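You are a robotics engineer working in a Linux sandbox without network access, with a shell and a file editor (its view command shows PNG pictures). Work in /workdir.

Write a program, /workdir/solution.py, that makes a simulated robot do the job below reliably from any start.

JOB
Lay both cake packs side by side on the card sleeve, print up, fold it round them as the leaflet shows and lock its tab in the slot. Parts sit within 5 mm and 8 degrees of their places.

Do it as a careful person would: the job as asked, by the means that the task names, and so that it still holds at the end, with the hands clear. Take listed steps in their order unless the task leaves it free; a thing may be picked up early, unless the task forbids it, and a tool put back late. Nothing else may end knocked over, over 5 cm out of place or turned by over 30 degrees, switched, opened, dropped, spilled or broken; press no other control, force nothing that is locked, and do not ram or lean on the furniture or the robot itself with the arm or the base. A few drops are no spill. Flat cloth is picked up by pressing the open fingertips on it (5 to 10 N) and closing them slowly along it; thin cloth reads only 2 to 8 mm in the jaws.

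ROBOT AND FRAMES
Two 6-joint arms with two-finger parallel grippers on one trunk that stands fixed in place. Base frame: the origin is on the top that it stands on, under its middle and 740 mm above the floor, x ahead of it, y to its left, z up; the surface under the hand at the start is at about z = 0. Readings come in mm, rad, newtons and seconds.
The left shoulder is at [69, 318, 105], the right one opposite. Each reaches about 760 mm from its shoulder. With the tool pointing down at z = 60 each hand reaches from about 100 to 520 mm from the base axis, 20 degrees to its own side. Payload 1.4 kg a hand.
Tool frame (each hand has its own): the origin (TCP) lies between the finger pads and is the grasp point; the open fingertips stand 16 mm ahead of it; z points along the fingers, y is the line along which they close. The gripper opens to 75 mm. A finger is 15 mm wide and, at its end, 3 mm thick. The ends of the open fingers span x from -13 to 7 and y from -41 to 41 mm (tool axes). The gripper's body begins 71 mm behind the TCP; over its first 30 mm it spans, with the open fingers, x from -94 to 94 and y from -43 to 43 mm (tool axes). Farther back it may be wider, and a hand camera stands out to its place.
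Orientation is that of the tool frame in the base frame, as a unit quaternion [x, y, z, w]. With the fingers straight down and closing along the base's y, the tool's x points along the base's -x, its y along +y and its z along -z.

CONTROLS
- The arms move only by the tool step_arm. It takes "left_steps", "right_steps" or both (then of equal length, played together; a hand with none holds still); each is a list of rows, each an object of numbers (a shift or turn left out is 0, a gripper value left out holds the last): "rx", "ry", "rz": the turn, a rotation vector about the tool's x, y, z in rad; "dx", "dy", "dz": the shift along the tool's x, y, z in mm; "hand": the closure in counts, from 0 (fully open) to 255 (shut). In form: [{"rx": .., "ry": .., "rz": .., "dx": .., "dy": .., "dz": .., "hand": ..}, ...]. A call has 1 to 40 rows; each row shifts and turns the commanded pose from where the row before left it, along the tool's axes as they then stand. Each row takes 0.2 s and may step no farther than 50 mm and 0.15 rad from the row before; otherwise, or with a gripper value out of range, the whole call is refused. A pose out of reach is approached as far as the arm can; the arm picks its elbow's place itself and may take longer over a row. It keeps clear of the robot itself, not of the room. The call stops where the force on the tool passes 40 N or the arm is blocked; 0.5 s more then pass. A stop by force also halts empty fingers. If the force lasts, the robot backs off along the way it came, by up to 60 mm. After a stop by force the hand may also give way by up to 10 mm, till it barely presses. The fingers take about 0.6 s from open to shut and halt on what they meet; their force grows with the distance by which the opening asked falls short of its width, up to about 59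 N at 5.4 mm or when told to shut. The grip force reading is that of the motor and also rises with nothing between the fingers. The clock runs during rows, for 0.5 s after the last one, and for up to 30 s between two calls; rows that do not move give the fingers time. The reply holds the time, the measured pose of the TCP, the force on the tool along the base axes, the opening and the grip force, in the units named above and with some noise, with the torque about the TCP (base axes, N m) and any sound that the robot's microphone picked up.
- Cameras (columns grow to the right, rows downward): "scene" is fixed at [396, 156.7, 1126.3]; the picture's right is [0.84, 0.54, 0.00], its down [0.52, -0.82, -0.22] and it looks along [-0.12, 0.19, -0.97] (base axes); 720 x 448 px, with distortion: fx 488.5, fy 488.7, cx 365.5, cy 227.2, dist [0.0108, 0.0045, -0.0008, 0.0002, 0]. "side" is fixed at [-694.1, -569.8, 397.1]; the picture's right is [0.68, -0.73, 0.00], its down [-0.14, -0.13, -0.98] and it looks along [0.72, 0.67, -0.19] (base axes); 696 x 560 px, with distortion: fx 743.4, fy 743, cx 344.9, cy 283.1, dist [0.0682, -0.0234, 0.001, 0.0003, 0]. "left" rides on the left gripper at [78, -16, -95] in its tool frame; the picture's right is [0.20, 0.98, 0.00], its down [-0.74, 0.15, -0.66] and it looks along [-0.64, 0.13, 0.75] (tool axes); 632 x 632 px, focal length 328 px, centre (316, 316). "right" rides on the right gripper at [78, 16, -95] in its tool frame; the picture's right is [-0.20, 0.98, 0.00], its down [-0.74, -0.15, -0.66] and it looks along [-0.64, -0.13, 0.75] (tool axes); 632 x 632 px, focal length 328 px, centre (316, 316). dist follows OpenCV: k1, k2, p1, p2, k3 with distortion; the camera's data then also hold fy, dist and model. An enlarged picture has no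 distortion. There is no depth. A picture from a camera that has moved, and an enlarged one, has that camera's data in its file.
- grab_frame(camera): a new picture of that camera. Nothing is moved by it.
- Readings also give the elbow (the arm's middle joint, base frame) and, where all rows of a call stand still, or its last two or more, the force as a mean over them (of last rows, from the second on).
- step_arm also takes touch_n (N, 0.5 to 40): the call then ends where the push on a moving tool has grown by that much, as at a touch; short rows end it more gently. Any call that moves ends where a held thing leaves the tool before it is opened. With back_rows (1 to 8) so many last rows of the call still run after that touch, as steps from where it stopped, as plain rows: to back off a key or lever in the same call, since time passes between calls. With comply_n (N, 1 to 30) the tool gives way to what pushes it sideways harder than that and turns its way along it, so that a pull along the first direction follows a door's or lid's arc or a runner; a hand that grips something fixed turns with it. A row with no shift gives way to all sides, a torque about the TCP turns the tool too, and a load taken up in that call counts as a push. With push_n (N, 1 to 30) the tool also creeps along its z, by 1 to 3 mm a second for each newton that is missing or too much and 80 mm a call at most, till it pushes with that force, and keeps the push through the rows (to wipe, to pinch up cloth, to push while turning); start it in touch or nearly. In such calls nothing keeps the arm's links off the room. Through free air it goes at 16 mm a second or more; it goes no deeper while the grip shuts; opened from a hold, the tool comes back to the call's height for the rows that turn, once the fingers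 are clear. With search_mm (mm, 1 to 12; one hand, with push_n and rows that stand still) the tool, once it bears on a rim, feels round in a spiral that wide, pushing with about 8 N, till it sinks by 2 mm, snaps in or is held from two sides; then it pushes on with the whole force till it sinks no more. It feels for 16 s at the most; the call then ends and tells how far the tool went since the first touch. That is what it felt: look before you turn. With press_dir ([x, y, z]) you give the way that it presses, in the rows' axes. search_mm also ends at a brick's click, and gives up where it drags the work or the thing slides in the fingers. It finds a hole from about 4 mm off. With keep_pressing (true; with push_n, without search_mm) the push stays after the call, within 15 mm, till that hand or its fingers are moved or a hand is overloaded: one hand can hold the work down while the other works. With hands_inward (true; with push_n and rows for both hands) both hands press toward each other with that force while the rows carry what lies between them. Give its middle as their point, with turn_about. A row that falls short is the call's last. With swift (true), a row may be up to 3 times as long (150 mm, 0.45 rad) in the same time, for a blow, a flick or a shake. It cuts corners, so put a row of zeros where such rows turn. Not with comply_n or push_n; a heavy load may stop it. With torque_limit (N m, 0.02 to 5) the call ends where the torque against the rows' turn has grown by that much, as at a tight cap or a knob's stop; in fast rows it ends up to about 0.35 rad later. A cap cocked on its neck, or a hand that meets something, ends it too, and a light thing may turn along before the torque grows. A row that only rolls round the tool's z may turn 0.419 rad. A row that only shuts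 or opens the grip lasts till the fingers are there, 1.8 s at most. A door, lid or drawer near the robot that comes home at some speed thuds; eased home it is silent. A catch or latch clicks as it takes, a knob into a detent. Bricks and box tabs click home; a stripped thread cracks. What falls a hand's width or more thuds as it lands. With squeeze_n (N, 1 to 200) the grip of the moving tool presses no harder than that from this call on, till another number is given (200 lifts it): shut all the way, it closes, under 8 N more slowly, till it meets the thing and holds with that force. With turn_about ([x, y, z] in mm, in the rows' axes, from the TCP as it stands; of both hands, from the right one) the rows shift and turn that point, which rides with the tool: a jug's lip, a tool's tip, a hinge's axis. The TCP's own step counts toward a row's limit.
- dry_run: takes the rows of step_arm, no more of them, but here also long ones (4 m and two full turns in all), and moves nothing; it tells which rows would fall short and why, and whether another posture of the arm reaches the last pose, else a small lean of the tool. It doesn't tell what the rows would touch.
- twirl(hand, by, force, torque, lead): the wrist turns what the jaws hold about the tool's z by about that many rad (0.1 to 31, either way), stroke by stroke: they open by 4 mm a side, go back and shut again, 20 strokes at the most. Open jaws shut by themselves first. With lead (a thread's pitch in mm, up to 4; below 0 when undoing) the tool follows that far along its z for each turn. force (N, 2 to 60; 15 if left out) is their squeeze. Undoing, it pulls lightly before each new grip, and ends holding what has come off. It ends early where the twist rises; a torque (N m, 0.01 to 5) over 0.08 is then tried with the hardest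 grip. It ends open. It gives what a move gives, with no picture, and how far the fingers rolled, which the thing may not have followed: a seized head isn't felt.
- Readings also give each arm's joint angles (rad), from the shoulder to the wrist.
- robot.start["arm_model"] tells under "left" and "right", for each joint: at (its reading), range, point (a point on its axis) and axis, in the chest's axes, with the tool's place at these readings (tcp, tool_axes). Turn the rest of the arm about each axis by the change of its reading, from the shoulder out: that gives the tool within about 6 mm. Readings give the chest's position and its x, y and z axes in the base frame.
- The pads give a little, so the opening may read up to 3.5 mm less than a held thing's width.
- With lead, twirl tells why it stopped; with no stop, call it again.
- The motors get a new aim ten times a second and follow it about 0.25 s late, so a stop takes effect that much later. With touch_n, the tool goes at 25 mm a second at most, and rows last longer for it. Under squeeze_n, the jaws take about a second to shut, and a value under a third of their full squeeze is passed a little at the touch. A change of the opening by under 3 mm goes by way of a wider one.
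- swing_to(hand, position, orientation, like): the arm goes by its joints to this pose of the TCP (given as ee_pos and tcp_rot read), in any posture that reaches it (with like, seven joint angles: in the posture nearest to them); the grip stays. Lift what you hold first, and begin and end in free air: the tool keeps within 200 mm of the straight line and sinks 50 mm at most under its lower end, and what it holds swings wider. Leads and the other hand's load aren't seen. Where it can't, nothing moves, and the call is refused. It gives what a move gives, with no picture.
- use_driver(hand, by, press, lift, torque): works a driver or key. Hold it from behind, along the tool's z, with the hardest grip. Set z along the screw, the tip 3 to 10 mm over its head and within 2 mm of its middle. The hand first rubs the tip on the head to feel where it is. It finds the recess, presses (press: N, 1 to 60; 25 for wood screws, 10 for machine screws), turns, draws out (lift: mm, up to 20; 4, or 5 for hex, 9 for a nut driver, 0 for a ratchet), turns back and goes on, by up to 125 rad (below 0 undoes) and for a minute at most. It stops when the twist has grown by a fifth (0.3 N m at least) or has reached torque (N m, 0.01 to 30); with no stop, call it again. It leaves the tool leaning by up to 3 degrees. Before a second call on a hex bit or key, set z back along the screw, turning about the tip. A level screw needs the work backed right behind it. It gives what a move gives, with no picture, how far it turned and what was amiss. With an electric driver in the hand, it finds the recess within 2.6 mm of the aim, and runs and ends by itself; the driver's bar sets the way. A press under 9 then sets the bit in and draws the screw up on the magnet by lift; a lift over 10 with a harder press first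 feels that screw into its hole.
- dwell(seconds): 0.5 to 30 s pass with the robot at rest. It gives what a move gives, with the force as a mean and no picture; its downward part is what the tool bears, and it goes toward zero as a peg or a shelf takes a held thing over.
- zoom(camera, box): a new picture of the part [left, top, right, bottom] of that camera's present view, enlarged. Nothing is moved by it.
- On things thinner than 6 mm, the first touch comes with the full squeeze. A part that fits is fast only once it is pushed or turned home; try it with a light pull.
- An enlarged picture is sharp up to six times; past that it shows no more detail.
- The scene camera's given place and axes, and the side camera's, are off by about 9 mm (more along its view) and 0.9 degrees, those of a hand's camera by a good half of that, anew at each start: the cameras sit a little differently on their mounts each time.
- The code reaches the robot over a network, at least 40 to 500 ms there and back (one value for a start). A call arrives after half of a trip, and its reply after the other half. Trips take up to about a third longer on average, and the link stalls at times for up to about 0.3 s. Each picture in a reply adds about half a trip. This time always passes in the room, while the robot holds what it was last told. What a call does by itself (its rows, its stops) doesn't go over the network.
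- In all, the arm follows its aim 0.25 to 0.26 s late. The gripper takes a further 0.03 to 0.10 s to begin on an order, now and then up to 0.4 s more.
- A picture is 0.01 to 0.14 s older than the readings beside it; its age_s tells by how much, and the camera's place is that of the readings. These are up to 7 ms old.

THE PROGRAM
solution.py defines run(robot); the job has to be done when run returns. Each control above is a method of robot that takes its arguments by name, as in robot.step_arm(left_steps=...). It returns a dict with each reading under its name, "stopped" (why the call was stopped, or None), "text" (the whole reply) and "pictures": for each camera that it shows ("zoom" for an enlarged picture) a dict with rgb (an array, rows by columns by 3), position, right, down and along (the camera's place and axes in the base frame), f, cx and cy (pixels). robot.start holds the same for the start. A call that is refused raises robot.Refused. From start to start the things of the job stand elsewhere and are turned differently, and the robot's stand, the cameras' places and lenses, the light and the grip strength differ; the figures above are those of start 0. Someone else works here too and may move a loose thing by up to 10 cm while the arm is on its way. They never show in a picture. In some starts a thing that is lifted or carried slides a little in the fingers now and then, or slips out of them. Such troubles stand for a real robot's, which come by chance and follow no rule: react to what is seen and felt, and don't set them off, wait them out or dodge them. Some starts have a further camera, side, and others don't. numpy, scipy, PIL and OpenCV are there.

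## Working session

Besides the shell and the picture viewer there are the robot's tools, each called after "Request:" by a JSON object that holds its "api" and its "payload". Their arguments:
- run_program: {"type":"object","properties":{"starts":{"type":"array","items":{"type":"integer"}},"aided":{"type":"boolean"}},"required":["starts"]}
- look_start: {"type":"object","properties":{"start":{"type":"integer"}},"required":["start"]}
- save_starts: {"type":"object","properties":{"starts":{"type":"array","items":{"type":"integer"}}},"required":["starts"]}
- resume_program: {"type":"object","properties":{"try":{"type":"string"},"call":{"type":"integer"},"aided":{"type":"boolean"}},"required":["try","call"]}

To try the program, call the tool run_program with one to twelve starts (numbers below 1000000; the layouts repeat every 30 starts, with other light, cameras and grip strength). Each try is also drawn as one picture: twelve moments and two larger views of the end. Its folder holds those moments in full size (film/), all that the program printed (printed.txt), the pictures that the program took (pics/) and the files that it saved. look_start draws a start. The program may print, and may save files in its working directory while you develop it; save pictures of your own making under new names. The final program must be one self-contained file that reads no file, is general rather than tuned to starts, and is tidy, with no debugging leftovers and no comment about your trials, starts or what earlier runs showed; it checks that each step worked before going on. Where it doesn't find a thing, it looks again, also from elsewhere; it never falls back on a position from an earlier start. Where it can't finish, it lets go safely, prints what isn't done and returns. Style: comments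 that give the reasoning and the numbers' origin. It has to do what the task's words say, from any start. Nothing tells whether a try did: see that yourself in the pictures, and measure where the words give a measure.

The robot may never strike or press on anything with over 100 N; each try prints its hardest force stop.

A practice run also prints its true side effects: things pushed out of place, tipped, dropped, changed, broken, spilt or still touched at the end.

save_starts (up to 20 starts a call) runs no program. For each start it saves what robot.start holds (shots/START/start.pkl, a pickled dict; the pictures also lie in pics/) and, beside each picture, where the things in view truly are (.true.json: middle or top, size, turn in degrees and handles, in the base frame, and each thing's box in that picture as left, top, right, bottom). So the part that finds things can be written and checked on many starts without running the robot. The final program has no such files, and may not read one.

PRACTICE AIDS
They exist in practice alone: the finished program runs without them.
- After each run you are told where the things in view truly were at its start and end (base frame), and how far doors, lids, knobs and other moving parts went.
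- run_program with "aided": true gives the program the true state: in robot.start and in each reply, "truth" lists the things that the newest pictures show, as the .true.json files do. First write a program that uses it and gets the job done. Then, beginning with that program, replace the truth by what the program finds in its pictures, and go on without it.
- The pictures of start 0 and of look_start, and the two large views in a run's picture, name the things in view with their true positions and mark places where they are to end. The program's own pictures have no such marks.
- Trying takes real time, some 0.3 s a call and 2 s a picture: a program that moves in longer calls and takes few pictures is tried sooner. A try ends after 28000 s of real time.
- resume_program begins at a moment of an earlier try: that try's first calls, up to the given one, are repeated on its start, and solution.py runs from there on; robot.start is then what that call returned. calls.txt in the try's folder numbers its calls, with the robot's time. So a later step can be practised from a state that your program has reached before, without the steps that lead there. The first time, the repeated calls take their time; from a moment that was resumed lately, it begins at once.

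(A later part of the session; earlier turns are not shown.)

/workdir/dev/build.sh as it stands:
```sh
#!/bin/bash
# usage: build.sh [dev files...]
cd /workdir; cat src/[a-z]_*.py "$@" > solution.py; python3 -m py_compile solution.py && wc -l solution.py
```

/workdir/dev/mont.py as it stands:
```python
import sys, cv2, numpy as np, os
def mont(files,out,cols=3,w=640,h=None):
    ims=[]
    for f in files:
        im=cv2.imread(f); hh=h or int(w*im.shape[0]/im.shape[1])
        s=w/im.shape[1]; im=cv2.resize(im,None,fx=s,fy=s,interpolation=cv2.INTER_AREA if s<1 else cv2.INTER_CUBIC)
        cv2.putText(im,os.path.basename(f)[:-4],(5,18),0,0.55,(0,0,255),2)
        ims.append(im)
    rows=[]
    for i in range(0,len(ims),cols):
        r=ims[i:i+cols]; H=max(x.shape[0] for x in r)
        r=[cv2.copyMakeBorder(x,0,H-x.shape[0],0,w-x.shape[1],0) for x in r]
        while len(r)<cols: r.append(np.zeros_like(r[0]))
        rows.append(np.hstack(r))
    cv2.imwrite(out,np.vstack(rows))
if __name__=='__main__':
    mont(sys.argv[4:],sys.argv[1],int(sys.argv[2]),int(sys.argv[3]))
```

```bash
cd /workdir; echo "checkpoint = lambda c, n: None" >> dev/x_rot.py; dev/build.sh dev/hook.py dev/x_rot.py; for s in 8 11; do echo == $s; awk '/> lock/{p=1} p' runs/042_start$s/log.txt | grep -E "dbg|Setback|heard|< see_folds" | sed -E 's/ P\(.*//; s/ F\[[^]]*\]//; s/FNone//' | cut -c1-190; done
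```

```text
2151 solution.py
== 8
748 dbg ('astride', 62) B[264.2  -3.2  34.5] A[281.7  -3.2  14.9] w26.3 miss3.5  T[446 512 140] f[0, 0, 19]
752 dbg ('astride', 18) B[219.    0.3  22.3] A[236.6   0.2   2.8] w26.3 miss0.3  T[446 512 140] f[0, 0, 19]
755 dbg ('pinched', 0) B[227.7   0.8  19.3] A[228.5   0.8  18.4] w1.1 miss2.5  T[445 512 140] f[0, 2, 38]
768 dbg ('creased', 0) B[110.7  -1.8 144. ] A[111.7  -1.8 144.9] w1.3 miss5.4  T[453 512 141] f[45, 23, 66]
772 < see_folds B[26.5 53.6 73.5] A[ 60.1  -1.5 111.5] w74.9 miss3.2  T[453 512 141] f[44, 22, 66]
Setback: the card does not stay curled
786 dbg tab [-51.2  25.1 -46.5] true [-51.   24.3] B[-49.7  -2.9  43. ] A[-6.5 -2.4 64.1] w48.1 miss4.7  T[453 512 141] f[87, 81, 90]
788 dbg tab [-56.3   3.9 -46.5] true [-55.6   3.6] B[-52.6  -4.2  30.2] A[-13.4  -3.7  49.9] w43.9 miss3.3  T[449 514 140] f[88, 91, 77]
790 dbg tab [-52.3   2.4 -46.5] true [-51.6   2.1] B[-50.8  -4.3  31.8] A[-15.8  -3.8  49.5] w39.2 miss4.0  T[449 515 141] f[89, 90, 83]
792 dbg tab [-52.2   3.9 -46.5] true [-51.6   3.3] B[-48.9  -4.6  33.4] A[-14.   -4.1  51. ] w39.1 miss2.8  T[449 515 140] f[88, 91, 82]
794 dbg tab [-49.5   2.6 -46.5] true [-48.8   2.3] B[-47.7  -3.8  34.6] A[-17.3  -3.4  50. ] w34.0 miss2.8  T[449 515 140] f[86, 93, 84]
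796 dbg tab [-50.8   5.8 -46.5] true [-50.2   5.4] B[-47.5  -3.8  36.8] A[-17.2  -3.4  52.2] w34.0 miss2.3  T[449 515 140] f[84, 93, 82]
798 dbg tab [-50.3   6.7 -46.5] true [-49.5   6.3] B[-46.6  -3.9  38.6] A[-18.8  -3.5  52.6] w31.1 miss3.8  T[449 515 140] f[84, 94, 82]
800 dbg tab [-49.6   6.9 -46.5] true [-48.8   6.6] B[-46.1  -3.9  39.4] A[-19.5  -3.6  52.9] w29.9 miss4.5  T[449 515 140] f[83, 94, 83]
802 dbg tab [-49.8   7.  -46.5] true [-49.    6.6] B[-46.2  -3.7  39.4] A[-19.5  -3.3  52.9] w29.9 miss5.0  T[449 515 140] f[83, 94, 82]
804 dbg tab [-50.    6.9 -46.5] true [-49.2   6.5] B[-46.3  -3.7  39.3] A[-19.6  -3.4  52.8] w29.9 miss5.6  T[449 515 140] f[83, 94, 82]
806 dbg tab [-50.    6.9 -46.5] true [-49.2   6.5] B[-46.2  -3.7  39.3] A[-19.6  -3.4  52.8] w29.9 miss6.2  T[449 515 140] f[83, 94, 82]
808 dbg tab [-50.1   5.1 -46.5] true [-49.4   4.6] B[-46.2  -4.4  38.1] A[-19.5  -4.1  51.6] w29.9 miss5.5  T[449 515 140] f[83, 95, 81]
810 dbg tab [-50.3   4.9 -46.5] true [-49.5   4.7] B[-46.3  -4.3  37.8] A[-19.6  -3.9  51.3] w29.9 miss5.3  T[449 515 140] f[83, 95, 81]
812 dbg tab [-50.2   4.9 -46.5] true [-49.5   4.7] B[-46.3  -4.3  37.8] A[-19.6  -4.   51.2] w29.9 miss5.3  T[449 515 140] f[83, 95, 81]
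814 dbg tab [-50.3   4.8 -46.5] true [-49.5   4.7] B[-46.4  -4.1  37.7] A[-19.7  -3.8  51.2] w29.9 miss5.3  T[449 515 140] f[83, 95, 81]
816 dbg tab [-50.2   4.8 -46.5] true [-49.5   4.7] B[-46.3  -4.   37.7] A[-19.7  -3.6  51.2] w29.9 miss5.3  T[449 515 140] f[83, 95, 81]
821 < see_folds B[-22.8  45.5 158.9] A[ 48.3  36.9 180.8] w74.9 miss4.8  T[449 515 140] f[57, 58, 71]
Setback: the tab did not lock
835 dbg tab [-52.9  24.9 -46.5] true [-52.5  24. ] B[-49.7  -1.8  41.4] A[-6.9 -1.8 62.9] w47.9 miss2.9  T[449 515 140] f[79, 90, 79]
837 dbg tab [-53.2   7.9 -46.5] true [-52.7   7.2] B[-48.1  -1.7  32.7] A[-9.6 -1.6 51.9] w43.0 miss5.3  T[449 515 140] f[80, 97, 75]
839 dbg tab [-48.9   3.  -46.5] true [-48.4   2.6] B[-46.2  -1.6  32.7] A[-12.   -1.6  49.7] w38.2 miss5.6  T[449 515 141] f[82, 97, 81]
841 dbg tab [-48.1   2.3 -46.5] true [-47.6   1.9] B[-46.5  -1.5  33.2] A[-14.1  -1.5  49.4] w36.2 miss5.6  T[448 516 141] f[84, 96, 83]
843 dbg tab [-49.    4.6 -46.5] true [-48.5   4.1] B[-46.6  -1.7  34.8] A[-14.3  -1.7  51. ] w36.2 miss5.0  T[448 516 141] f[83, 96, 82]
845 dbg tab [-49.1   5.1 -46.5] true [-48.5   4.7] B[-46.   -1.7  36. ] A[-15.6  -1.7  51.2] w34.0 miss5.7  T[448 516 141] f[82, 96, 81]
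847 dbg tab [-45.8   3.6 -46.5] true [-45.3   3.3] B[-45.1  -1.8  36.7] A[-17.3  -1.8  50.6] w31.1 miss5.8  T[447 516 141] f[83, 96, 86]
    848 heard: click
852 < see_folds B[-61.5  46.8 146.5] A[  9.4  39.6 170.3] w75.1 miss3.8  T[447 516 141] f[83, 97, 83]
== 11
554 dbg ('astride', 62) B[258.5   1.3  28.5] A[275.6   1.5   9.1] w25.9 miss2.0  T[438 503 137] f[0, 0, 19]
560 dbg ('astride', 18) B[219.6  -2.2  22.8] A[237.   -2.4   3.6] w25.9 miss2.7  T[438 503 137] f[0, 0, 20]
563 dbg ('pinched', 0) B[227.6  -1.2  19. ] A[228.3  -1.3  18.2] w1.1 miss2.4  T[435 503 137] f[0, 2, 39]
576 dbg ('creased', 0) B[104.5  -1.9 150.9] A[105.3  -1.9 151.7] w1.1 miss5.2  T[440 501 137] f[56, 14, 64]
580 < see_folds B[31.7 48.6 76. ] A[ 63.7  -7.4 114.1] w74.9 miss0.9  T[440 501 137] f[46, 14, 64]
589 dbg tab [-50.2  21.2 -46.5] true [-49.7  20.6] B[-50.3  -2.7  39.2] A[-6.9 -2.3 61.1] w48.6 miss4.0  T[440 501 137] f[87, 82, 91]
591 dbg tab [-54.3   6.6 -46.5] true [-53.6   6.5] B[-51.4  -4.9  31.3] A[-10.7  -4.1  52.1] w45.7 miss4.0  T[439 503 137] f[87, 90, 80]
593 dbg tab [-51.4   4.3 -46.5] true [-50.8   3.9] B[-49.7  -4.7  32.3] A[-13.4  -3.9  50.9] w40.7 miss4.4  T[439 503 137] f[86, 92, 82]
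595 dbg tab [-49.    2.6 -46.5] true [-48.5   2.3] B[-48.   -4.5  33.2] A[-15.3  -3.9  49.9] w36.7 miss4.3  T[439 503 137] f[85, 94, 83]
597 dbg tab [-50.2   7.  -46.5] true [-49.5   6.3] B[-47.9  -3.4  36. ] A[-15.3  -2.8  52.8] w36.7 miss4.2  T[439 503 137] f[84, 94, 82]
599 dbg tab [-48.6   2.6 -46.5] true [-47.9   2.3] B[-46.4  -4.   34.7] A[-17.2  -3.5  49.6] w32.8 miss3.9  T[439 503 137] f[83, 96, 82]
601 dbg tab [-49.5   6.7 -46.5] true [-48.8   6.1] B[-45.4  -4.   37.9] A[-16.2  -3.4  52.9] w32.8 miss3.4  T[439 503 137] f[82, 96, 81]
603 dbg tab [-50.6   4.8 -46.5] true [-49.8   4.3] B[-46.8  -3.6  36.7] A[-18.9  -3.1  51. ] w31.3 miss3.7  T[438 504 137] f[83, 96, 80]
605 dbg tab [-49.2   4.1 -46.5] true [-48.3   3.7] B[-46.3  -3.5  37.2] A[-19.6  -3.   50.8] w29.9 miss3.8  T[438 504 137] f[83, 96, 82]
607 dbg tab [-49.3   4.1 -46.5] true [-48.4   3.7] B[-46.3  -3.6  37.2] A[-19.7  -3.   50.8] w29.9 miss3.8  T[438 504 137] f[83, 96, 82]
609 dbg tab [-49.2   4.1 -46.5] true [-48.5   3.7] B[-46.3  -3.6  37.1] A[-19.7  -3.1  50.7] w29.9 miss3.8  T[438 504 137] f[83, 96, 82]
611 dbg tab [-49.3   4.2 -46.5] true [-48.5   3.7] B[-46.3  -3.7  37.1] A[-19.7  -3.2  50.7] w29.9 miss3.8  T[438 504 137] f[83, 96, 81]
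613 dbg tab [-49.5   4.2 -46.5] true [-48.6   3.7] B[-46.3  -3.7  37.2] A[-19.7  -3.1  50.8] w29.9 miss3.8  T[438 504 137] f[83, 96, 81]
615 dbg tab [-49.5   4.2 -46.5] true [-48.7   3.9] B[-46.4  -3.8  37.2] A[-19.7  -3.2  50.8] w29.9 miss3.9  T[438 504 137] f[83, 96, 81]
617 dbg tab [-49.6   4.3 -46.5] true [-48.8   4. ] B[-46.4  -3.8  37.2] A[-19.7  -3.2  50.8] w29.9 miss3.9  T[438 504 137] f[83, 96, 81]
619 dbg tab [-49.7   4.3 -46.5] true [-48.8   4. ] B[-46.4  -3.8  37.2] A[-19.8  -3.2  50.7] w29.9 miss3.9  T[438 504 137] f[83, 96, 81]
624 < see_folds B[-19.3  51.7 160.2] A[ 52.   45.5 182.4] w74.9 miss2.5  T[438 504 137] f[56, 58, 71]
Setback: the tab did not lock
637 dbg tab [-52.1  23.5 -46.5] true [-51.2  22.8] B[-49.7  -1.8  39.9] A[-6.7 -1.9 61.7] w48.2 miss4.1  T[438 504 137] f[78, 92, 79]
639 dbg tab [-54.3   7.7 -46.5] true [-53.6   7. ] B[-47.7  -4.4  33.1] A[-9.2 -4.1 52.7] w43.2 miss6.5  T[437 505 137] f[80, 97, 73]
641 dbg tab [-50.8   3.3 -46.5] true [-49.8   2.9] B[-47.7  -3.5  32.3] A[-13.7  -3.3  49.6] w38.2 miss6.5  T[437 505 137] f[82, 97, 78]
    642 heard: click
643 dbg tab [-47.    1.5 -46.5] true [-46.2   1.3] B[-46.3  -3.5  32.9] A[-14.9  -3.3  49. ] w35.3 miss6.4  T[437 505 137] f[83, 97, 83]
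647 < see_folds B[-55.4  50.6 144.6] A[ 14.6  43.4 170.4] w74.9 miss1.8  T[437 505 137] f[83, 97, 83]
```

Request:
{"api": "run_program", "payload": {"starts": [7,11], "aided": true}}

```text
start 7: the program ran to its end; ended at 564 s after 265 calls; force stops 0; side effects: none; picture: runs/044_start7/film.png
truly, at the start (base frame, mm): card sleeve middle [228.0, 298.0, 1.0], turned -139.0 degrees; cake pack middle [355.0, 376.0, 20.0], turned -132.0 degrees; cake pack middle [304.0, 477.0, 20.0], turned 171.0 degrees; card sleeve side wall middle [166.0, 244.0, 1.0], turned to -0.0 degrees (shut 90.0, open 0.0); card sleeve top panel middle [109.0, 194.0, 1.0], turned to -0.0 degrees (shut 90.0, open 0.0); twin pack leaflet middle [455.0, 112.0, 133.0], turned -140.0 degrees; card sleeve tab wall middle [54.0, 146.0, 8.0], turned to 20.0 degrees (shut 90.0, open 0.0)
truly, at the end (base frame, mm): card sleeve middle [459.0, 587.0, 1.0], turned -164.0 degrees; cake pack middle [355.0, 376.0, 20.0], turned -132.0 degrees; cake pack middle [414.0, 292.0, 20.0], turned -134.0 degrees; card sleeve side wall middle [380.0, 565.0, 1.0], turned to 0.0 degrees (shut 90.0, open 0.0); card sleeve top panel middle [308.0, 545.0, 1.0], turned to 0.0 degrees (shut 90.0, open 0.0); card sleeve tab wall middle [237.0, 525.0, 8.0], turned to 19.5 degrees (shut 90.0, open 0.0); twin pack leaflet middle [455.0, 112.0, 133.0], turned -140.0 degrees
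truly, parts that move: card sleeve side wall turns from 90 (shut) to 0 (open) degrees: -0 at the start, -0.1 to 0.3 on the way, 0 at the end; card sleeve top panel turns from 90 (shut) to 0 (open) degrees: -0 at the start, -0.2 to 0.2 on the way, 0 at the end; card sleeve tab wall turns from 90 (shut) to 0 (open) degrees: 20 at the start, 19.5 to 20 on the way, 19.5 at the end
X deg-25 N12 w62 bias0 dither0 x95 yaw0 shunt0: card 0 slip(-y,+y) [24.  2.]
X deg25 N12 w62 bias0 dither0 x95 yaw0 shunt0: card 1 slip(-y,+y) [27.  1.]
X deg-25 N12 w75 bias0 dither0 x95 yaw0 shunt0: card 0 slip(-y,+y) [34.  2.]
X deg25 N12 w75 bias0 dither0 x95 yaw0 shunt0: card 3 slip(-y,+y) [30.  2.]
X deg-25 N20 w75 bias0 dither0 x95 yaw0 shunt0: card -1 slip(-y,+y) [32.  2.]
X deg25 N20 w75 bias0 dither0 x95 yaw0 shunt0: card 6 slip(-y,+y) [24.  1.]
X deg-25 N20 w62 bias0 dither0 x95 yaw0 shunt0: card -0 slip(-y,+y) [26.  0.]
X deg25 N20 w62 bias0 dither0 x95 yaw0 shunt0: card -0 slip(-y,+y) [ 2. 24.]
X deg-25 N12 w62 bias1.5 dither0 x95 yaw0 shunt0: card -0 slip(-y,+y) [27.  1.]
X deg25 N12 w62 bias1.5 dither0 x95 yaw0 shunt0: card -0 slip(-y,+y) [26.  1.]
X deg-25 N12 w62 bias-1.5 dither0 x95 yaw0 shunt0: card -1 slip(-y,+y) [ 5. 29.]
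X deg25 N12 w62 bias-1.5 dither0 x95 yaw0 shunt0: card 1 slip(-y,+y) [ 1. 24.]
X deg-25 N12 w75 bias0 dither2.5 x95 yaw0 shunt0: card -0 slip(-y,+y) [21. 11.]
X deg25 N12 w75 bias0 dither2.5 x95 yaw0 shunt0: card -0 slip(-y,+y) [16. 16.]
X deg-25 N12 w75 bias0 dither0 x95 yaw0 shunt40: card -16 slip(-y,+y) [9. 1.]
X deg25 N12 w75 bias0 dither0 x95 yaw0 shunt40: card 17 slip(-y,+y) [7. 3.]
X {'N': 20, 'width': 66, 'x': 82, 'yaw': 90} -25 the hand cannot reach that far
X {'N': 20, 'width': 66, 'x': 82, 'yaw': 90} 25 the hand cannot reach that far
END 265 calls 841s T[ 459  587 -164] f[0, 0, 20] P(158.1,174.2,20/32) P(124.6,271.2,20/30) | B[ 461  594 -165] f[ 0  0 19] P(122.3,271.2,20/30) P(156.9,174.3,20/32)

start 11: the program ran to its end; ended at 477 s after 244 calls; force stops 0; side effects: none; picture: runs/044_start11/film.png
truly, at the start (base frame, mm): card sleeve middle [201.0, 391.0, 1.0], turned -87.0 degrees; cake pack middle [434.0, 418.0, 20.0], turned 125.0 degrees; cake pack middle [571.0, 410.0, 20.0], turned -53.0 degrees; card sleeve side wall middle [205.0, 309.0, 1.0], turned to -0.0 degrees (shut 90.0, open 0.0); twin pack leaflet middle [324.0, 27.0, 133.0], turned -130.0 degrees; card sleeve top panel middle [209.0, 233.0, 1.0], turned to -0.0 degrees (shut 90.0, open 0.0); card sleeve tab wall middle [212.0, 160.0, 8.0], turned to 20.0 degrees (shut 90.0, open 0.0)
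truly, at the end (base frame, mm): card sleeve middle [452.0, 560.0, 1.0], turned -180.0 degrees; cake pack middle [438.0, 326.0, 20.0], turned -175.0 degrees; cake pack middle [571.0, 410.0, 20.0], turned -53.0 degrees; card sleeve side wall middle [370.0, 560.0, 1.0], turned to -0.0 degrees (shut 90.0, open 0.0); card sleeve top panel middle [295.0, 560.0, 1.0], turned to 0.0 degrees (shut 90.0, open 0.0); card sleeve tab wall middle [221.0, 559.0, 8.0], turned to 19.6 degrees (shut 90.0, open 0.0); twin pack leaflet middle [324.0, 27.0, 133.0], turned -130.0 degrees
truly, parts that move: card sleeve side wall turns from 90 (shut) to 0 (open) degrees: -0 at the start, -0.1 to 0.3 on the way, -0 at the end; card sleeve top panel turns from 90 (shut) to 0 (open) degrees: -0 at the start, -0.2 to 0.3 on the way, 0 at the end; card sleeve tab wall turns from 90 (shut) to 0 (open) degrees: 20 at the start, 19.6 to 20 on the way, 19.6 at the end
X deg-25 N12 w62 bias0 dither0 x95 yaw0 shunt0: card -0 slip(-y,+y) [20.  6.]
X deg25 N12 w62 bias0 dither0 x95 yaw0 shunt0: card -0 slip(-y,+y) [16. 10.]
X deg-25 N12 w75 bias0 dither0 x95 yaw0 shunt0: card -1 slip(-y,+y) [30.  1.]
X deg25 N12 w75 bias0 dither0 x95 yaw0 shunt0: card 2 slip(-y,+y) [25.  4.]
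X deg-25 N20 w75 bias0 dither0 x95 yaw0 shunt0: card -1 slip(-y,+y) [28.  1.]
X deg25 N20 w75 bias0 dither0 x95 yaw0 shunt0: card 2 slip(-y,+y) [ 4. 25.]
X deg-25 N20 w62 bias0 dither0 x95 yaw0 shunt0: card -1 slip(-y,+y) [29.  4.]
X deg25 N20 w62 bias0 dither0 x95 yaw0 shunt0: card 1 slip(-y,+y) [27.  2.]
X deg-25 N12 w62 bias1.5 dither0 x95 yaw0 shunt0: card 0 slip(-y,+y) [27.  1.]
X deg25 N12 w62 bias1.5 dither0 x95 yaw0 shunt0: card 0 slip(-y,+y) [26.  1.]
X deg-25 N12 w62 bias-1.5 dither0 x95 yaw0 shunt0: card -1 slip(-y,+y) [ 4. 28.]
X deg25 N12 w62 bias-1.5 dither0 x95 yaw0 shunt0: card 0 slip(-y,+y) [ 3. 24.]
X deg-25 N12 w75 bias0 dither2.5 x95 yaw0 shunt0: card 0 slip(-y,+y) [20. 12.]
X deg25 N12 w75 bias0 dither2.5 x95 yaw0 shunt0: card 0 slip(-y,+y) [15. 17.]
X deg-25 N12 w75 bias0 dither0 x95 yaw0 shunt40: card -18 slip(-y,+y) [6. 3.]
X deg25 N12 w75 bias0 dither0 x95 yaw0 shunt40: card 16 slip(-y,+y) [8. 4.]
X {'N': 20, 'width': 66, 'x': 82, 'yaw': 90} -25 the hand cannot reach that far
X {'N': 20, 'width': 66, 'x': 82, 'yaw': 90} 25 the hand cannot reach that far
END 244 calls 709s T[ 452  560 -180] f[0, 0, 20] P(14.0,234.0,20/5) P(-119.0,150.0,20/127) | B[455 559 180] f[ 0  0 19] P(-120.0,145.1,20/127) P(13.9,229.3,20/5)
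```

```bash
cd /workdir; for s in 0 1 4 7 9 10 12; do echo == $s; awk '/> lock/{p=1} p' runs/042_start$s/log.txt | grep -E "dbg (tab|missed)|Setback|heard" | sed -E 's/ F\[[^]]*\]//; s/FNone//; s/T\[[^]]*\]//; s/,2[0-9]\/[0-9]+//g; s/ -46.5\]/]/' | cut -c1-190; done; for s in 8 11; do grep "dbg tab" runs/042_start$s/log.txt | sed -n '1p;8p;18p' | grep -o "f\[.*"; done
```

```text
== 0
122 dbg tab [-50.4  18. ] true [-49.7  17.6] B[-47.7  -2.1  37.3] A[-4.6 -1.8 59. ] w48.3 miss1.9   f[80, 91, 83] P(33.2,1.6) P(-17.2,0.9)
124 dbg tab [-50.    8.1] true [-49.4   7.7] B[-47.2  -2.4  32.3] A[-6.6 -2.1 52.6] w45.4 miss3.1   f[81, 95, 80] P(34.2,1.3) P(-16.3,0.7)
126 dbg tab [-47.5   3.2] true [-47.    2.9] B[-46.2  -2.3  31.4] A[-8.4 -2.1 50.4] w42.4 miss3.1   f[82, 96, 83] P(35.2,1.1) P(-15.3,0.5)
128 dbg tab [-46.    2.5] true [-45.4   2.4] B[-45.7  -2.2  31.3] A[-8.7 -1.9 49.9] w41.4 miss2.8   f[83, 96, 85] P(35.2,1.1) P(-15.3,0.5)
    129 heard: click
== 1
212 dbg tab [-56.9  13.9] true [-56.4  14.6] B[-54.9   1.2  36.1] A[-11.3   1.6  57.3] w48.4 miss5.5   f[90, 83, 82] P(-23.2,-2.9) P(26.3,-2.6)
214 dbg tab [-51.2   3.8] true [-50.6   4.1] B[-50.3   0.   32.8] A[-11.5   0.7  51.9] w43.3 miss3.3   f[90, 88, 86] P(-19.7,-2.1) P(30.5,-2.5)
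    215 heard: click
216 dbg tab [-46.9   1.2] true [-46.4   1.3] B[-49.6   0.2  32.5] A[-14.3   0.8  49.9] w39.4 miss4.7   f[90, 89, 91] P(-19.7,-2.1) P(30.5,-2.5)
== 4
204 dbg tab [-52.5  16.2] true [-52.   15.8] B[-52.7   0.   38.5] A[-9.5  0.  59.6] w48.1 miss4.3   f[88, 84, 87] P(-20.6,0.4) P(29.1,-0.9)
206 dbg tab [-47.5   4.1] true [-47.    3.6] B[-50.5  -0.5  33.1] A[-12.2  -0.7  52.3] w42.9 miss3.3   f[88, 90, 89] P(-18.4,0.5) P(31.8,0.1)
208 dbg tab [-47.5   3.6] true [-47.1   3.2] B[-49.5  -0.8  32.6] A[-11.1  -0.9  51.8] w42.9 miss2.9   f[88, 90, 89] P(-18.4,0.5) P(31.8,0.1)
210 dbg tab [-46.6   2. ] true [-46.1   1.7] B[-48.5  -0.6  32.3] A[-11.7  -0.7  50.7] w41.1 miss2.2   f[88, 92, 89] P(-18.4,0.5) P(31.8,0.1)
    211 heard: click
== 7
1263 dbg tab [-49.   23.8] true [-48.3  23.3] B[-48.2  -0.5  39.8] A[-4.9 -0.3 61.9] w48.6 miss3.2   f[81, 87, 88] P(32.5,1.7) P(-17.8,1.2)
1265 dbg tab [-52.6   5.7] true [-51.9   5.4] B[-49.   -0.   28.9] A[-7.6  0.6 50.2] w46.6 miss2.9   f[81, 97, 76] P(34.6,1.7) P(-15.0,1.1)
    1266 heard: click
1267 dbg tab [-47.6   1.7] true [-46.8   1.4] B[-46.7   0.3  29.4] A[-9.9  0.9 48.5] w41.5 miss2.9   f[83, 97, 82] P(34.6,1.7) P(-15.0,1.1)
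== 9
146 dbg tab [-51.   13.7] true [-50.7  13.3] B[-51.1  -0.1  38. ] A[-7.7  0.2 59.2] w48.3 miss3.9   f[88, 85, 88] P(-19.8,1.9) P(31.8,0.6)
148 dbg tab [-47.1   6. ] true [-46.7   5.8] B[-49.4   0.3  34.1] A[-9.8  0.4 53.6] w44.1 miss4.3   f[88, 89, 91] P(-19.4,2.8) P(30.9,1.0)
    149 heard: click
== 10
190 dbg tab [-50.4  16.6] true [-49.6  16.3] B[-48.1  -1.3  37. ] A[-5.  -0.8 58. ] w48.0 miss2.6   f[81, 91, 84] P(-17.7,0.5) P(32.5,-0.9)
192 dbg tab [-49.9   4.3] true [-49.    4.2] B[-47.9  -0.9  30.5] A[-7.7 -0.5 50.2] w44.8 miss3.4   f[82, 96, 81] P(-14.9,0.3) P(35.4,-1.1)
194 dbg tab [-47.4   3.3] true [-46.6   3.2] B[-46.9  -0.9  31.5] A[-9.4 -0.6 50.2] w41.9 miss3.1   f[82, 96, 83] P(-14.9,0.3) P(35.4,-1.1)
196 dbg tab [-47.4   3.3] true [-46.7   3.1] B[-46.8  -0.9  31.4] A[-9.3 -0.6 50.2] w41.9 miss3.0   f[82, 96, 83] P(-14.9,0.3) P(35.4,-1.1)
    197 heard: click
198 dbg tab [-46.1   1.3] true [-45.4   1.2] B[-46.2  -0.7  30.7] A[-9.5 -0.3 49.1] w41.0 miss2.0   f[83, 97, 85] P(-15.6,-0.3) P(34.6,-1.7)
== 12
259 dbg tab [-50.6  16.3] true [-50.   15.8] B[-48.   -0.3  37.6] A[-4.2  0.3 59. ] w48.7 miss2.5   f[80, 93, 81] P(33.7,3.0) P(-16.5,1.1)
261 dbg tab [-50.1   7.2] true [-49.5   6.8] B[-47.5  -0.6  33.1] A[-6.7 -0.1 53.4] w45.6 miss2.0   f[81, 96, 80] P(34.6,2.6) P(-15.2,1.5)
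263 dbg tab [-47.7   4.4] true [-47.2   3.9] B[-46.3  -0.3  32.7] A[-8.3  0.1 51.8] w42.5 miss2.0   f[82, 96, 83] P(34.6,2.6) P(-15.2,1.5)
265 dbg tab [-45.3   2.4] true [-44.8   2.1] B[-45.2  -0.3  32.5] A[-9.   0.1 50.8] w40.6 miss1.2   f[83, 96, 86] P(35.1,3.4) P(-15.2,1.5)
267 dbg tab [-46.6   4.7] true [-46.1   4.3] B[-47.    0.2  34.2] A[-10.7   0.4  52.6] w40.6 miss2.5   f[82, 96, 85] P(34.6,2.6) P(-15.2,1.5)
    268 heard: click
f[87, 81, 90] P(28.3,-1.6,22/90) P(-21.4,-0.6,22/90)
f[83, 94, 83] P(34.1,-0.1,22/90) P(-15.7,-1.5,22/90)
f[80, 97, 75] P(34.8,0.5,22/91) P(-15.7,-1.5,22/90)
f[87, 82, 91] P(-19.8,-0.7,22/90) P(30.5,1.1,22/90)
f[83, 96, 80] P(-14.9,-0.2,22/90) P(35.4,1.6,22/90)
f[80, 97, 73] P(-16.3,-0.1,22/90) P(34.0,1.6,22/90)
```

```bash
cd /workdir; sed -n '/^768 dbg/,/^776/p' runs/042_start8/log.txt | cut -c1-200; echo; grep -B6 -A3 "Setback" runs/042_start12/log.txt | cut -c1-200 | head -50
```

```text
768 dbg ('creased', 0) B[110.7  -1.8 144. ] A[111.7  -1.8 144.9] w1.3 miss5.4 FNone T[453 512 141] f[45, 23, 66] P(33.9,-2.1,22/90) P(-20.8,-1.4,22/89)
770 > see_folds [1637s]
771 travel miss 3.2 lag [  0.4  -3.3  17.6 -18.4  -3.4  -2.8] head [-1  1 -1  1 -1 -1] err [ 5.5 -2.4 -3.3  1.2 -0.6  0.3]
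772 see hand [0, 1, 2] ok[0, 1, 2] no[] [71 54 46]/[75 64 46] 0.6s jump[2.5 5.5 2.2] B[451 501 140] f[43 22 20] P(30.9,-1.5,22/90) P(-19.6,-1.5,22/89)
        T[453 512 141] f[44, 22, 66] P(33.9,-2.1,22/90) P(-20.8,-1.4,22/89)
772 < see_folds B[26.5 53.6 73.5] A[ 60.1  -1.5 111.5] w74.9 miss3.2 FNone T[453 512 141] f[44, 22, 66] P(33.9,-2.1,22/90) P(-20.8,-1.4,22/89)
Setback: the card does not stay curled
772 > let_go [1647s]
774 < let_go B[ 15.9  65.4 116.2] A[ 49.4   9.9 153.7] w74.9 miss2.5 F[-0.6, 0.3, -0.2] T[453 512 141] f[44, 22, 66] P(33.9,-2.1,22/90) P(-20.8,-1.4,22/89)
775 travel miss 3.5 lag [ -2.5 -31.4  47.2 -30.9   1.9   4.5] head [-1 -1  1  1 -1  1] err [  2.6 -20.2  27.  -12.4   4.8   0.8]
776 see hand [0, 1, 2] ok[0, 1, 2] no[] [131  56  48]/[134  64  48] 0.6s jump[ 0.8  1.  -0.1] B[452 502 140] f[42 23 66] P(31.3,-1.2,22/90) P(-19.4,-1.1,22/89)

168 settle 0.8 -> 0.8 in 0
169 > release [570s]
171 < release B[ 5.9  2.  55.3] A[67.8  1.9 54.6] w62.0 miss1.2 F[0.0, -0.1, -1.0] T[371 459 119] f[0, 0, 20] P(37.7,2.0,22/91) P(-77.8,622.8,20/108)
172 see hand [0, 1, 2] ok[0, 1] no[] [114 104   0]/[114 104   0] 0.4s jump[1.2 0.8 0.8] B[370 462 120] f[ 0  0 19] P(37.2,1.6,22/90) P(-77.2,620.5,20/109)
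        T[371 459 119] f[0, 0, 20] P(37.7,2.0,22/91) P(-77.8,622.8,20/108)
172 > pick_up [575s]
Setback: the arm finds no free way
172 > let_go [594s]
174 < let_go B[  1.9   8.3 100.5] A[ 72.    8.  100.1] w70.1 miss0.4 F[0.7, -0.1, -0.2] T[371 459 119] f[0, 0, 20] P(37.7,2.0,22/91) P(-77.8,622.8,20/108)
175 travel miss 1.6 lag [ -9.9  -5.5   8.3   0.    1.  -11. ] head [-1 -1  1  1  1 -1] err [-3.2 -2.7  5.9 -1.8 -1.1 -5.3]
--
179 travel miss 2.5 lag [ 2.9  4.4 -3.9  0.8  4.8  1.7] head [-1  1 -1  1  1 -1] err [ 9.8  0.9 -0.1 -1.3  2.7  7.7]
180 see hand [0, 1, 2] ok[2] no[] [ 0  0 89]/[  0   0 104] 0.3s jump[ 1.   2.1 -3.4] B[370 463 120] f[ 0  0 19] P(36.9,1.5,22/90) P(-77.5,621.9,20/108)
        T[371 459 119] f[0, 0, 20] P(37.7,2.0,22/91) P(-77.8,622.8,20/108)
181 settle 2.2 -> 2.2 in 0
183 settle 2.6 -> 0.6 in 1
185 < pick_up B[-100.5  613.5   47. ] A[-54.  629.   47.1] w49.0 miss2.5 F[0.8, -0.1, -1.6] T[371 459 119] f[0, 0, 20] P(37.7,2.0,22/91) P(-78.3,621.9,42/108 tilt1)
Setback: the arm finds no free way
185 > let_go [665s]
186 > release [696s]
188 < release B[-107.1  611.8   56.7] A[-48.3 631.3  56.9] w62.0 miss1.2 F[0.2, -0.7, -0.7] T[371 459 119] f[0, 0, 20] P(37.7,2.0,22/91) P(-78.8,621.1,20/109)
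```

```bash
cd /workdir; grep -E "^plan|Setback|> (pick_up|lay|release)|< (pick_up|release)|room leaf|heard" runs/042_start6/log.txt | sed -E 's/B\[[^]]*\] A\[[^]]*\]//; s/ F\[[^]]*\]//' | cut -c1-200 | head -50; grep -E "^plan|room leaf" runs/042_start12/log.txt | head -6 | cut -c1-220
```

```text
room leaflet [352.6  85.4] -129.0 edges [739.2  -5.7 452.8 669.7] offsets [0. 0. 0. 0. 0. 0.] shift [0. 0. 0.] true leaflet [354.5  95.7]
room leaflet [353.   85.3] -129.0 edges [600.4  69.9 599.6 618.1] offsets [0. 0. 0. 0. 0. 0.] shift [0. 0. 0.] true leaflet [354.5  95.7]
room leaflet [333.   91.4] -129.0 edges [573.4  82.3 602.6 597.7] offsets [ 0.2  0.  -0.9  2.8  1.9 -1. ] shift [-17.2  -0.2  -1. ] true leaflet [354.5  95.7]
plan [108.2 168.2] 151.0 -> [388.7 408.9] 107.0 room [-16.2  46.7] cam 1.0 len 1063 aside [(1, array([-125.9,   62. ,   -0.7]))]
10 > pick_up [72s]
27 < pick_up  w49.3 miss6.0 T[128 173 151] f[0, 0, 20] P(-38.0,-168.6,20/80) P(-108.9,-354.2,39/140 tilt1)
37 > release [181s]
39 < release  w62.3 miss1.8 T[128 173 151] f[0, 0, 20] P(-38.0,-168.6,20/80) P(155.1,204.9,20/171)
plan [108.  167.5] 151.0 -> [388.7 408.9] 107.0 room [-16.2  46.7] cam 1.0 len 1087 aside []
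plan [167.2 154.5] 171.0 -> [388.7 408.9] 107.0 room [-236.5   46.7] cam 1.0 len 939 aside []
plan [268.4 190.8] -168.0 -> [388.7 408.9] 107.0 room [-35.6  46.7] cam 1.0 len 788 aside []
plan [337.4 252.7] -136.0 -> [388.7 408.9] 107.0 room [-72.7  46.7] cam 1.0 len 627 aside []
plan [445.3 368.8] -130.0 -> [388.7 408.9] 107.0 room [-209.6   46.7] cam 1.0 len 489 aside []
plan [536.  417.1] -154.0 -> [388.7 408.9] 107.0 room [-24.7  46.7] cam 1.0 len 370 aside []
plan [548.  408.1] -175.0 -> [388.7 408.9] 107.0 room [-363.8   46.7] cam 1.0 len 271 aside []
plan [527.7 394.3] 167.0 -> [388.7 408.9] 107.0 room [-37.8  46.7] cam 1.0 len 219 aside []
plan [489.1 388. ] 143.0 -> [388.7 408.9] 107.0 room [-3616.     46.7] cam 1.0 len 165 aside []
plan [405.1 409.5] 115.0 -> [388.7 408.9] 107.0 room [ 0.7 46.7] cam 1.0 len 55 aside []
plan [390.1 410.3] 109.0 -> [374.1 401.9] 106.0 room [43.9 53.2] cam 1.0 len 16 aside []
137 > lay_packs [448s]
137 > pick_up [448s]
143 < pick_up  w49.3 miss1.9 T[412 414 108] f[0, 0, 20] P(-54.9,196.6,44/122) P(-167.7,600.2,20/34)
154 > release [480s]
156 < release  w62.3 miss0.9 T[412 414 108] f[0, 0, 20] P(37.3,1.5,22/91) P(-167.7,600.2,20/34)
157 > pick_up [483s]
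165 < pick_up  w49.3 miss3.5 T[412 414 108] f[0, 0, 20] P(37.3,1.5,22/91) P(-167.4,598.0,44/33)
Setback: stopped in row 17 (left hand): the held thing left the tool; the commanded pose is now the measured one
166 > release [516s]
168 < release  w74.9 miss5.0 T[412 414 108] f[0, 0, 20] P(37.3,1.5,22/91) P(-136.5,398.7,20/95)
176 > lay_packs [553s]
176 > pick_up [553s]
176 < pick_up  w74.9 miss3.7 FNone T[412 414 108] f[0, 0, 20] P(37.3,1.5,22/91) P(-136.5,398.7,20/95)
176 > pick_up [553s]
Setback: left hand out of reach, approached as far as the arm can: row 1 (row 1: the arm would meet the robot's body; short by 6.0 mm and 0.017 rad)
185 > lay_packs [574s]
185 > pick_up [574s]
185 < pick_up  w74.9 miss2.8 FNone T[412 414 108] f[0, 0, 20] P(37.3,1.5,22/91) P(-135.5,398.4,20/95)
185 > pick_up [575s]
Setback: left hand out of reach, approached as far as the arm can: row 1 (row 1: the arm would meet the robot's body; short by 7.0 mm and 0.017 rad)
195 > lay_packs [610s]
195 > pick_up [610s]
195 < pick_up  w74.9 miss2.0 FNone T[412 414 108] f[0, 0, 20] P(37.3,1.5,22/91) P(-135.5,398.4,20/95)
195 > pick_up [611s]
195 < pick_up  w74.9 miss2.0 FNone T[412 414 108] f[0, 0, 20] P(37.3,1.5,22/91) P(-135.5,398.4,20/95)
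Setback: a pack is out of reach
200 > lay_packs [627s]
200 > pick_up [627s]
200 < pick_up  w74.9 miss0.7 FNone T[412 414 108] f[0, 0, 20] P(37.3,1.5,22/91) P(-135.5,398.4,20/95)
200 > pick_up [628s]
200 < pick_up  w74.9 miss0.7 FNone T[412 414 108] f[0, 0, 20] P(37.3,1.5,22/91) P(-135.5,398.4,20/95)
room leaflet [337.5 139.2] -115.0 edges [703.7  67.3 536.3 636.7] offsets [0. 0. 0. 0. 0. 0.] shift [0. 0. 0.] true leaflet [336.5 132.6]
room leaflet [337.5 139.2] -115.0 edges [706.5  78.8 533.5 633.2] offsets [0. 0. 0. 0. 0. 0.] shift [0. 0. 0.] true leaflet [336.5 132.6]
room leaflet [339.3 136.8] -116.0 edges [695.7  67.3 536.3 644.7] offsets [-0.7 -0.3 -0.1 -1.2 -1.2  0.1] shift [ 2.5 -0.3 -0.3] true leaflet [336.5 132.6]
plan [231.1 231.1] -154.0 -> [362.2 457.5] 115.0 room [-19.7  14.9] cam 1.0 len 641 aside [(0, array([179.1,   5.2,  -2. ])), (1, array([-122.7,  123.6,   -2.4]))]
plan [228.1 231.1] -154.0 -> [362.2 457.5] 115.0 room [-18.2  14.9] cam 1.0 len 651 aside [(1, array([-131.4,   87.5,   -2.3]))]
plan [228.2 231.1] -154.0 -> [362.2 457.5] 115.0 room [-18.2  14.9] cam 1.0 len 651 aside []
```

```bash
cd /workdir; python3 dev/mont.py view/m.png 2 720 shots/6/pics/*scene.png runs/042_start6/film/$(ls runs/042_start6/film | sed -n 11p) shots/12/pics/*scene.png runs/042_start12/film/$(ls runs/042_start12/film | sed -n 6p)
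```

```text
(no output)
```

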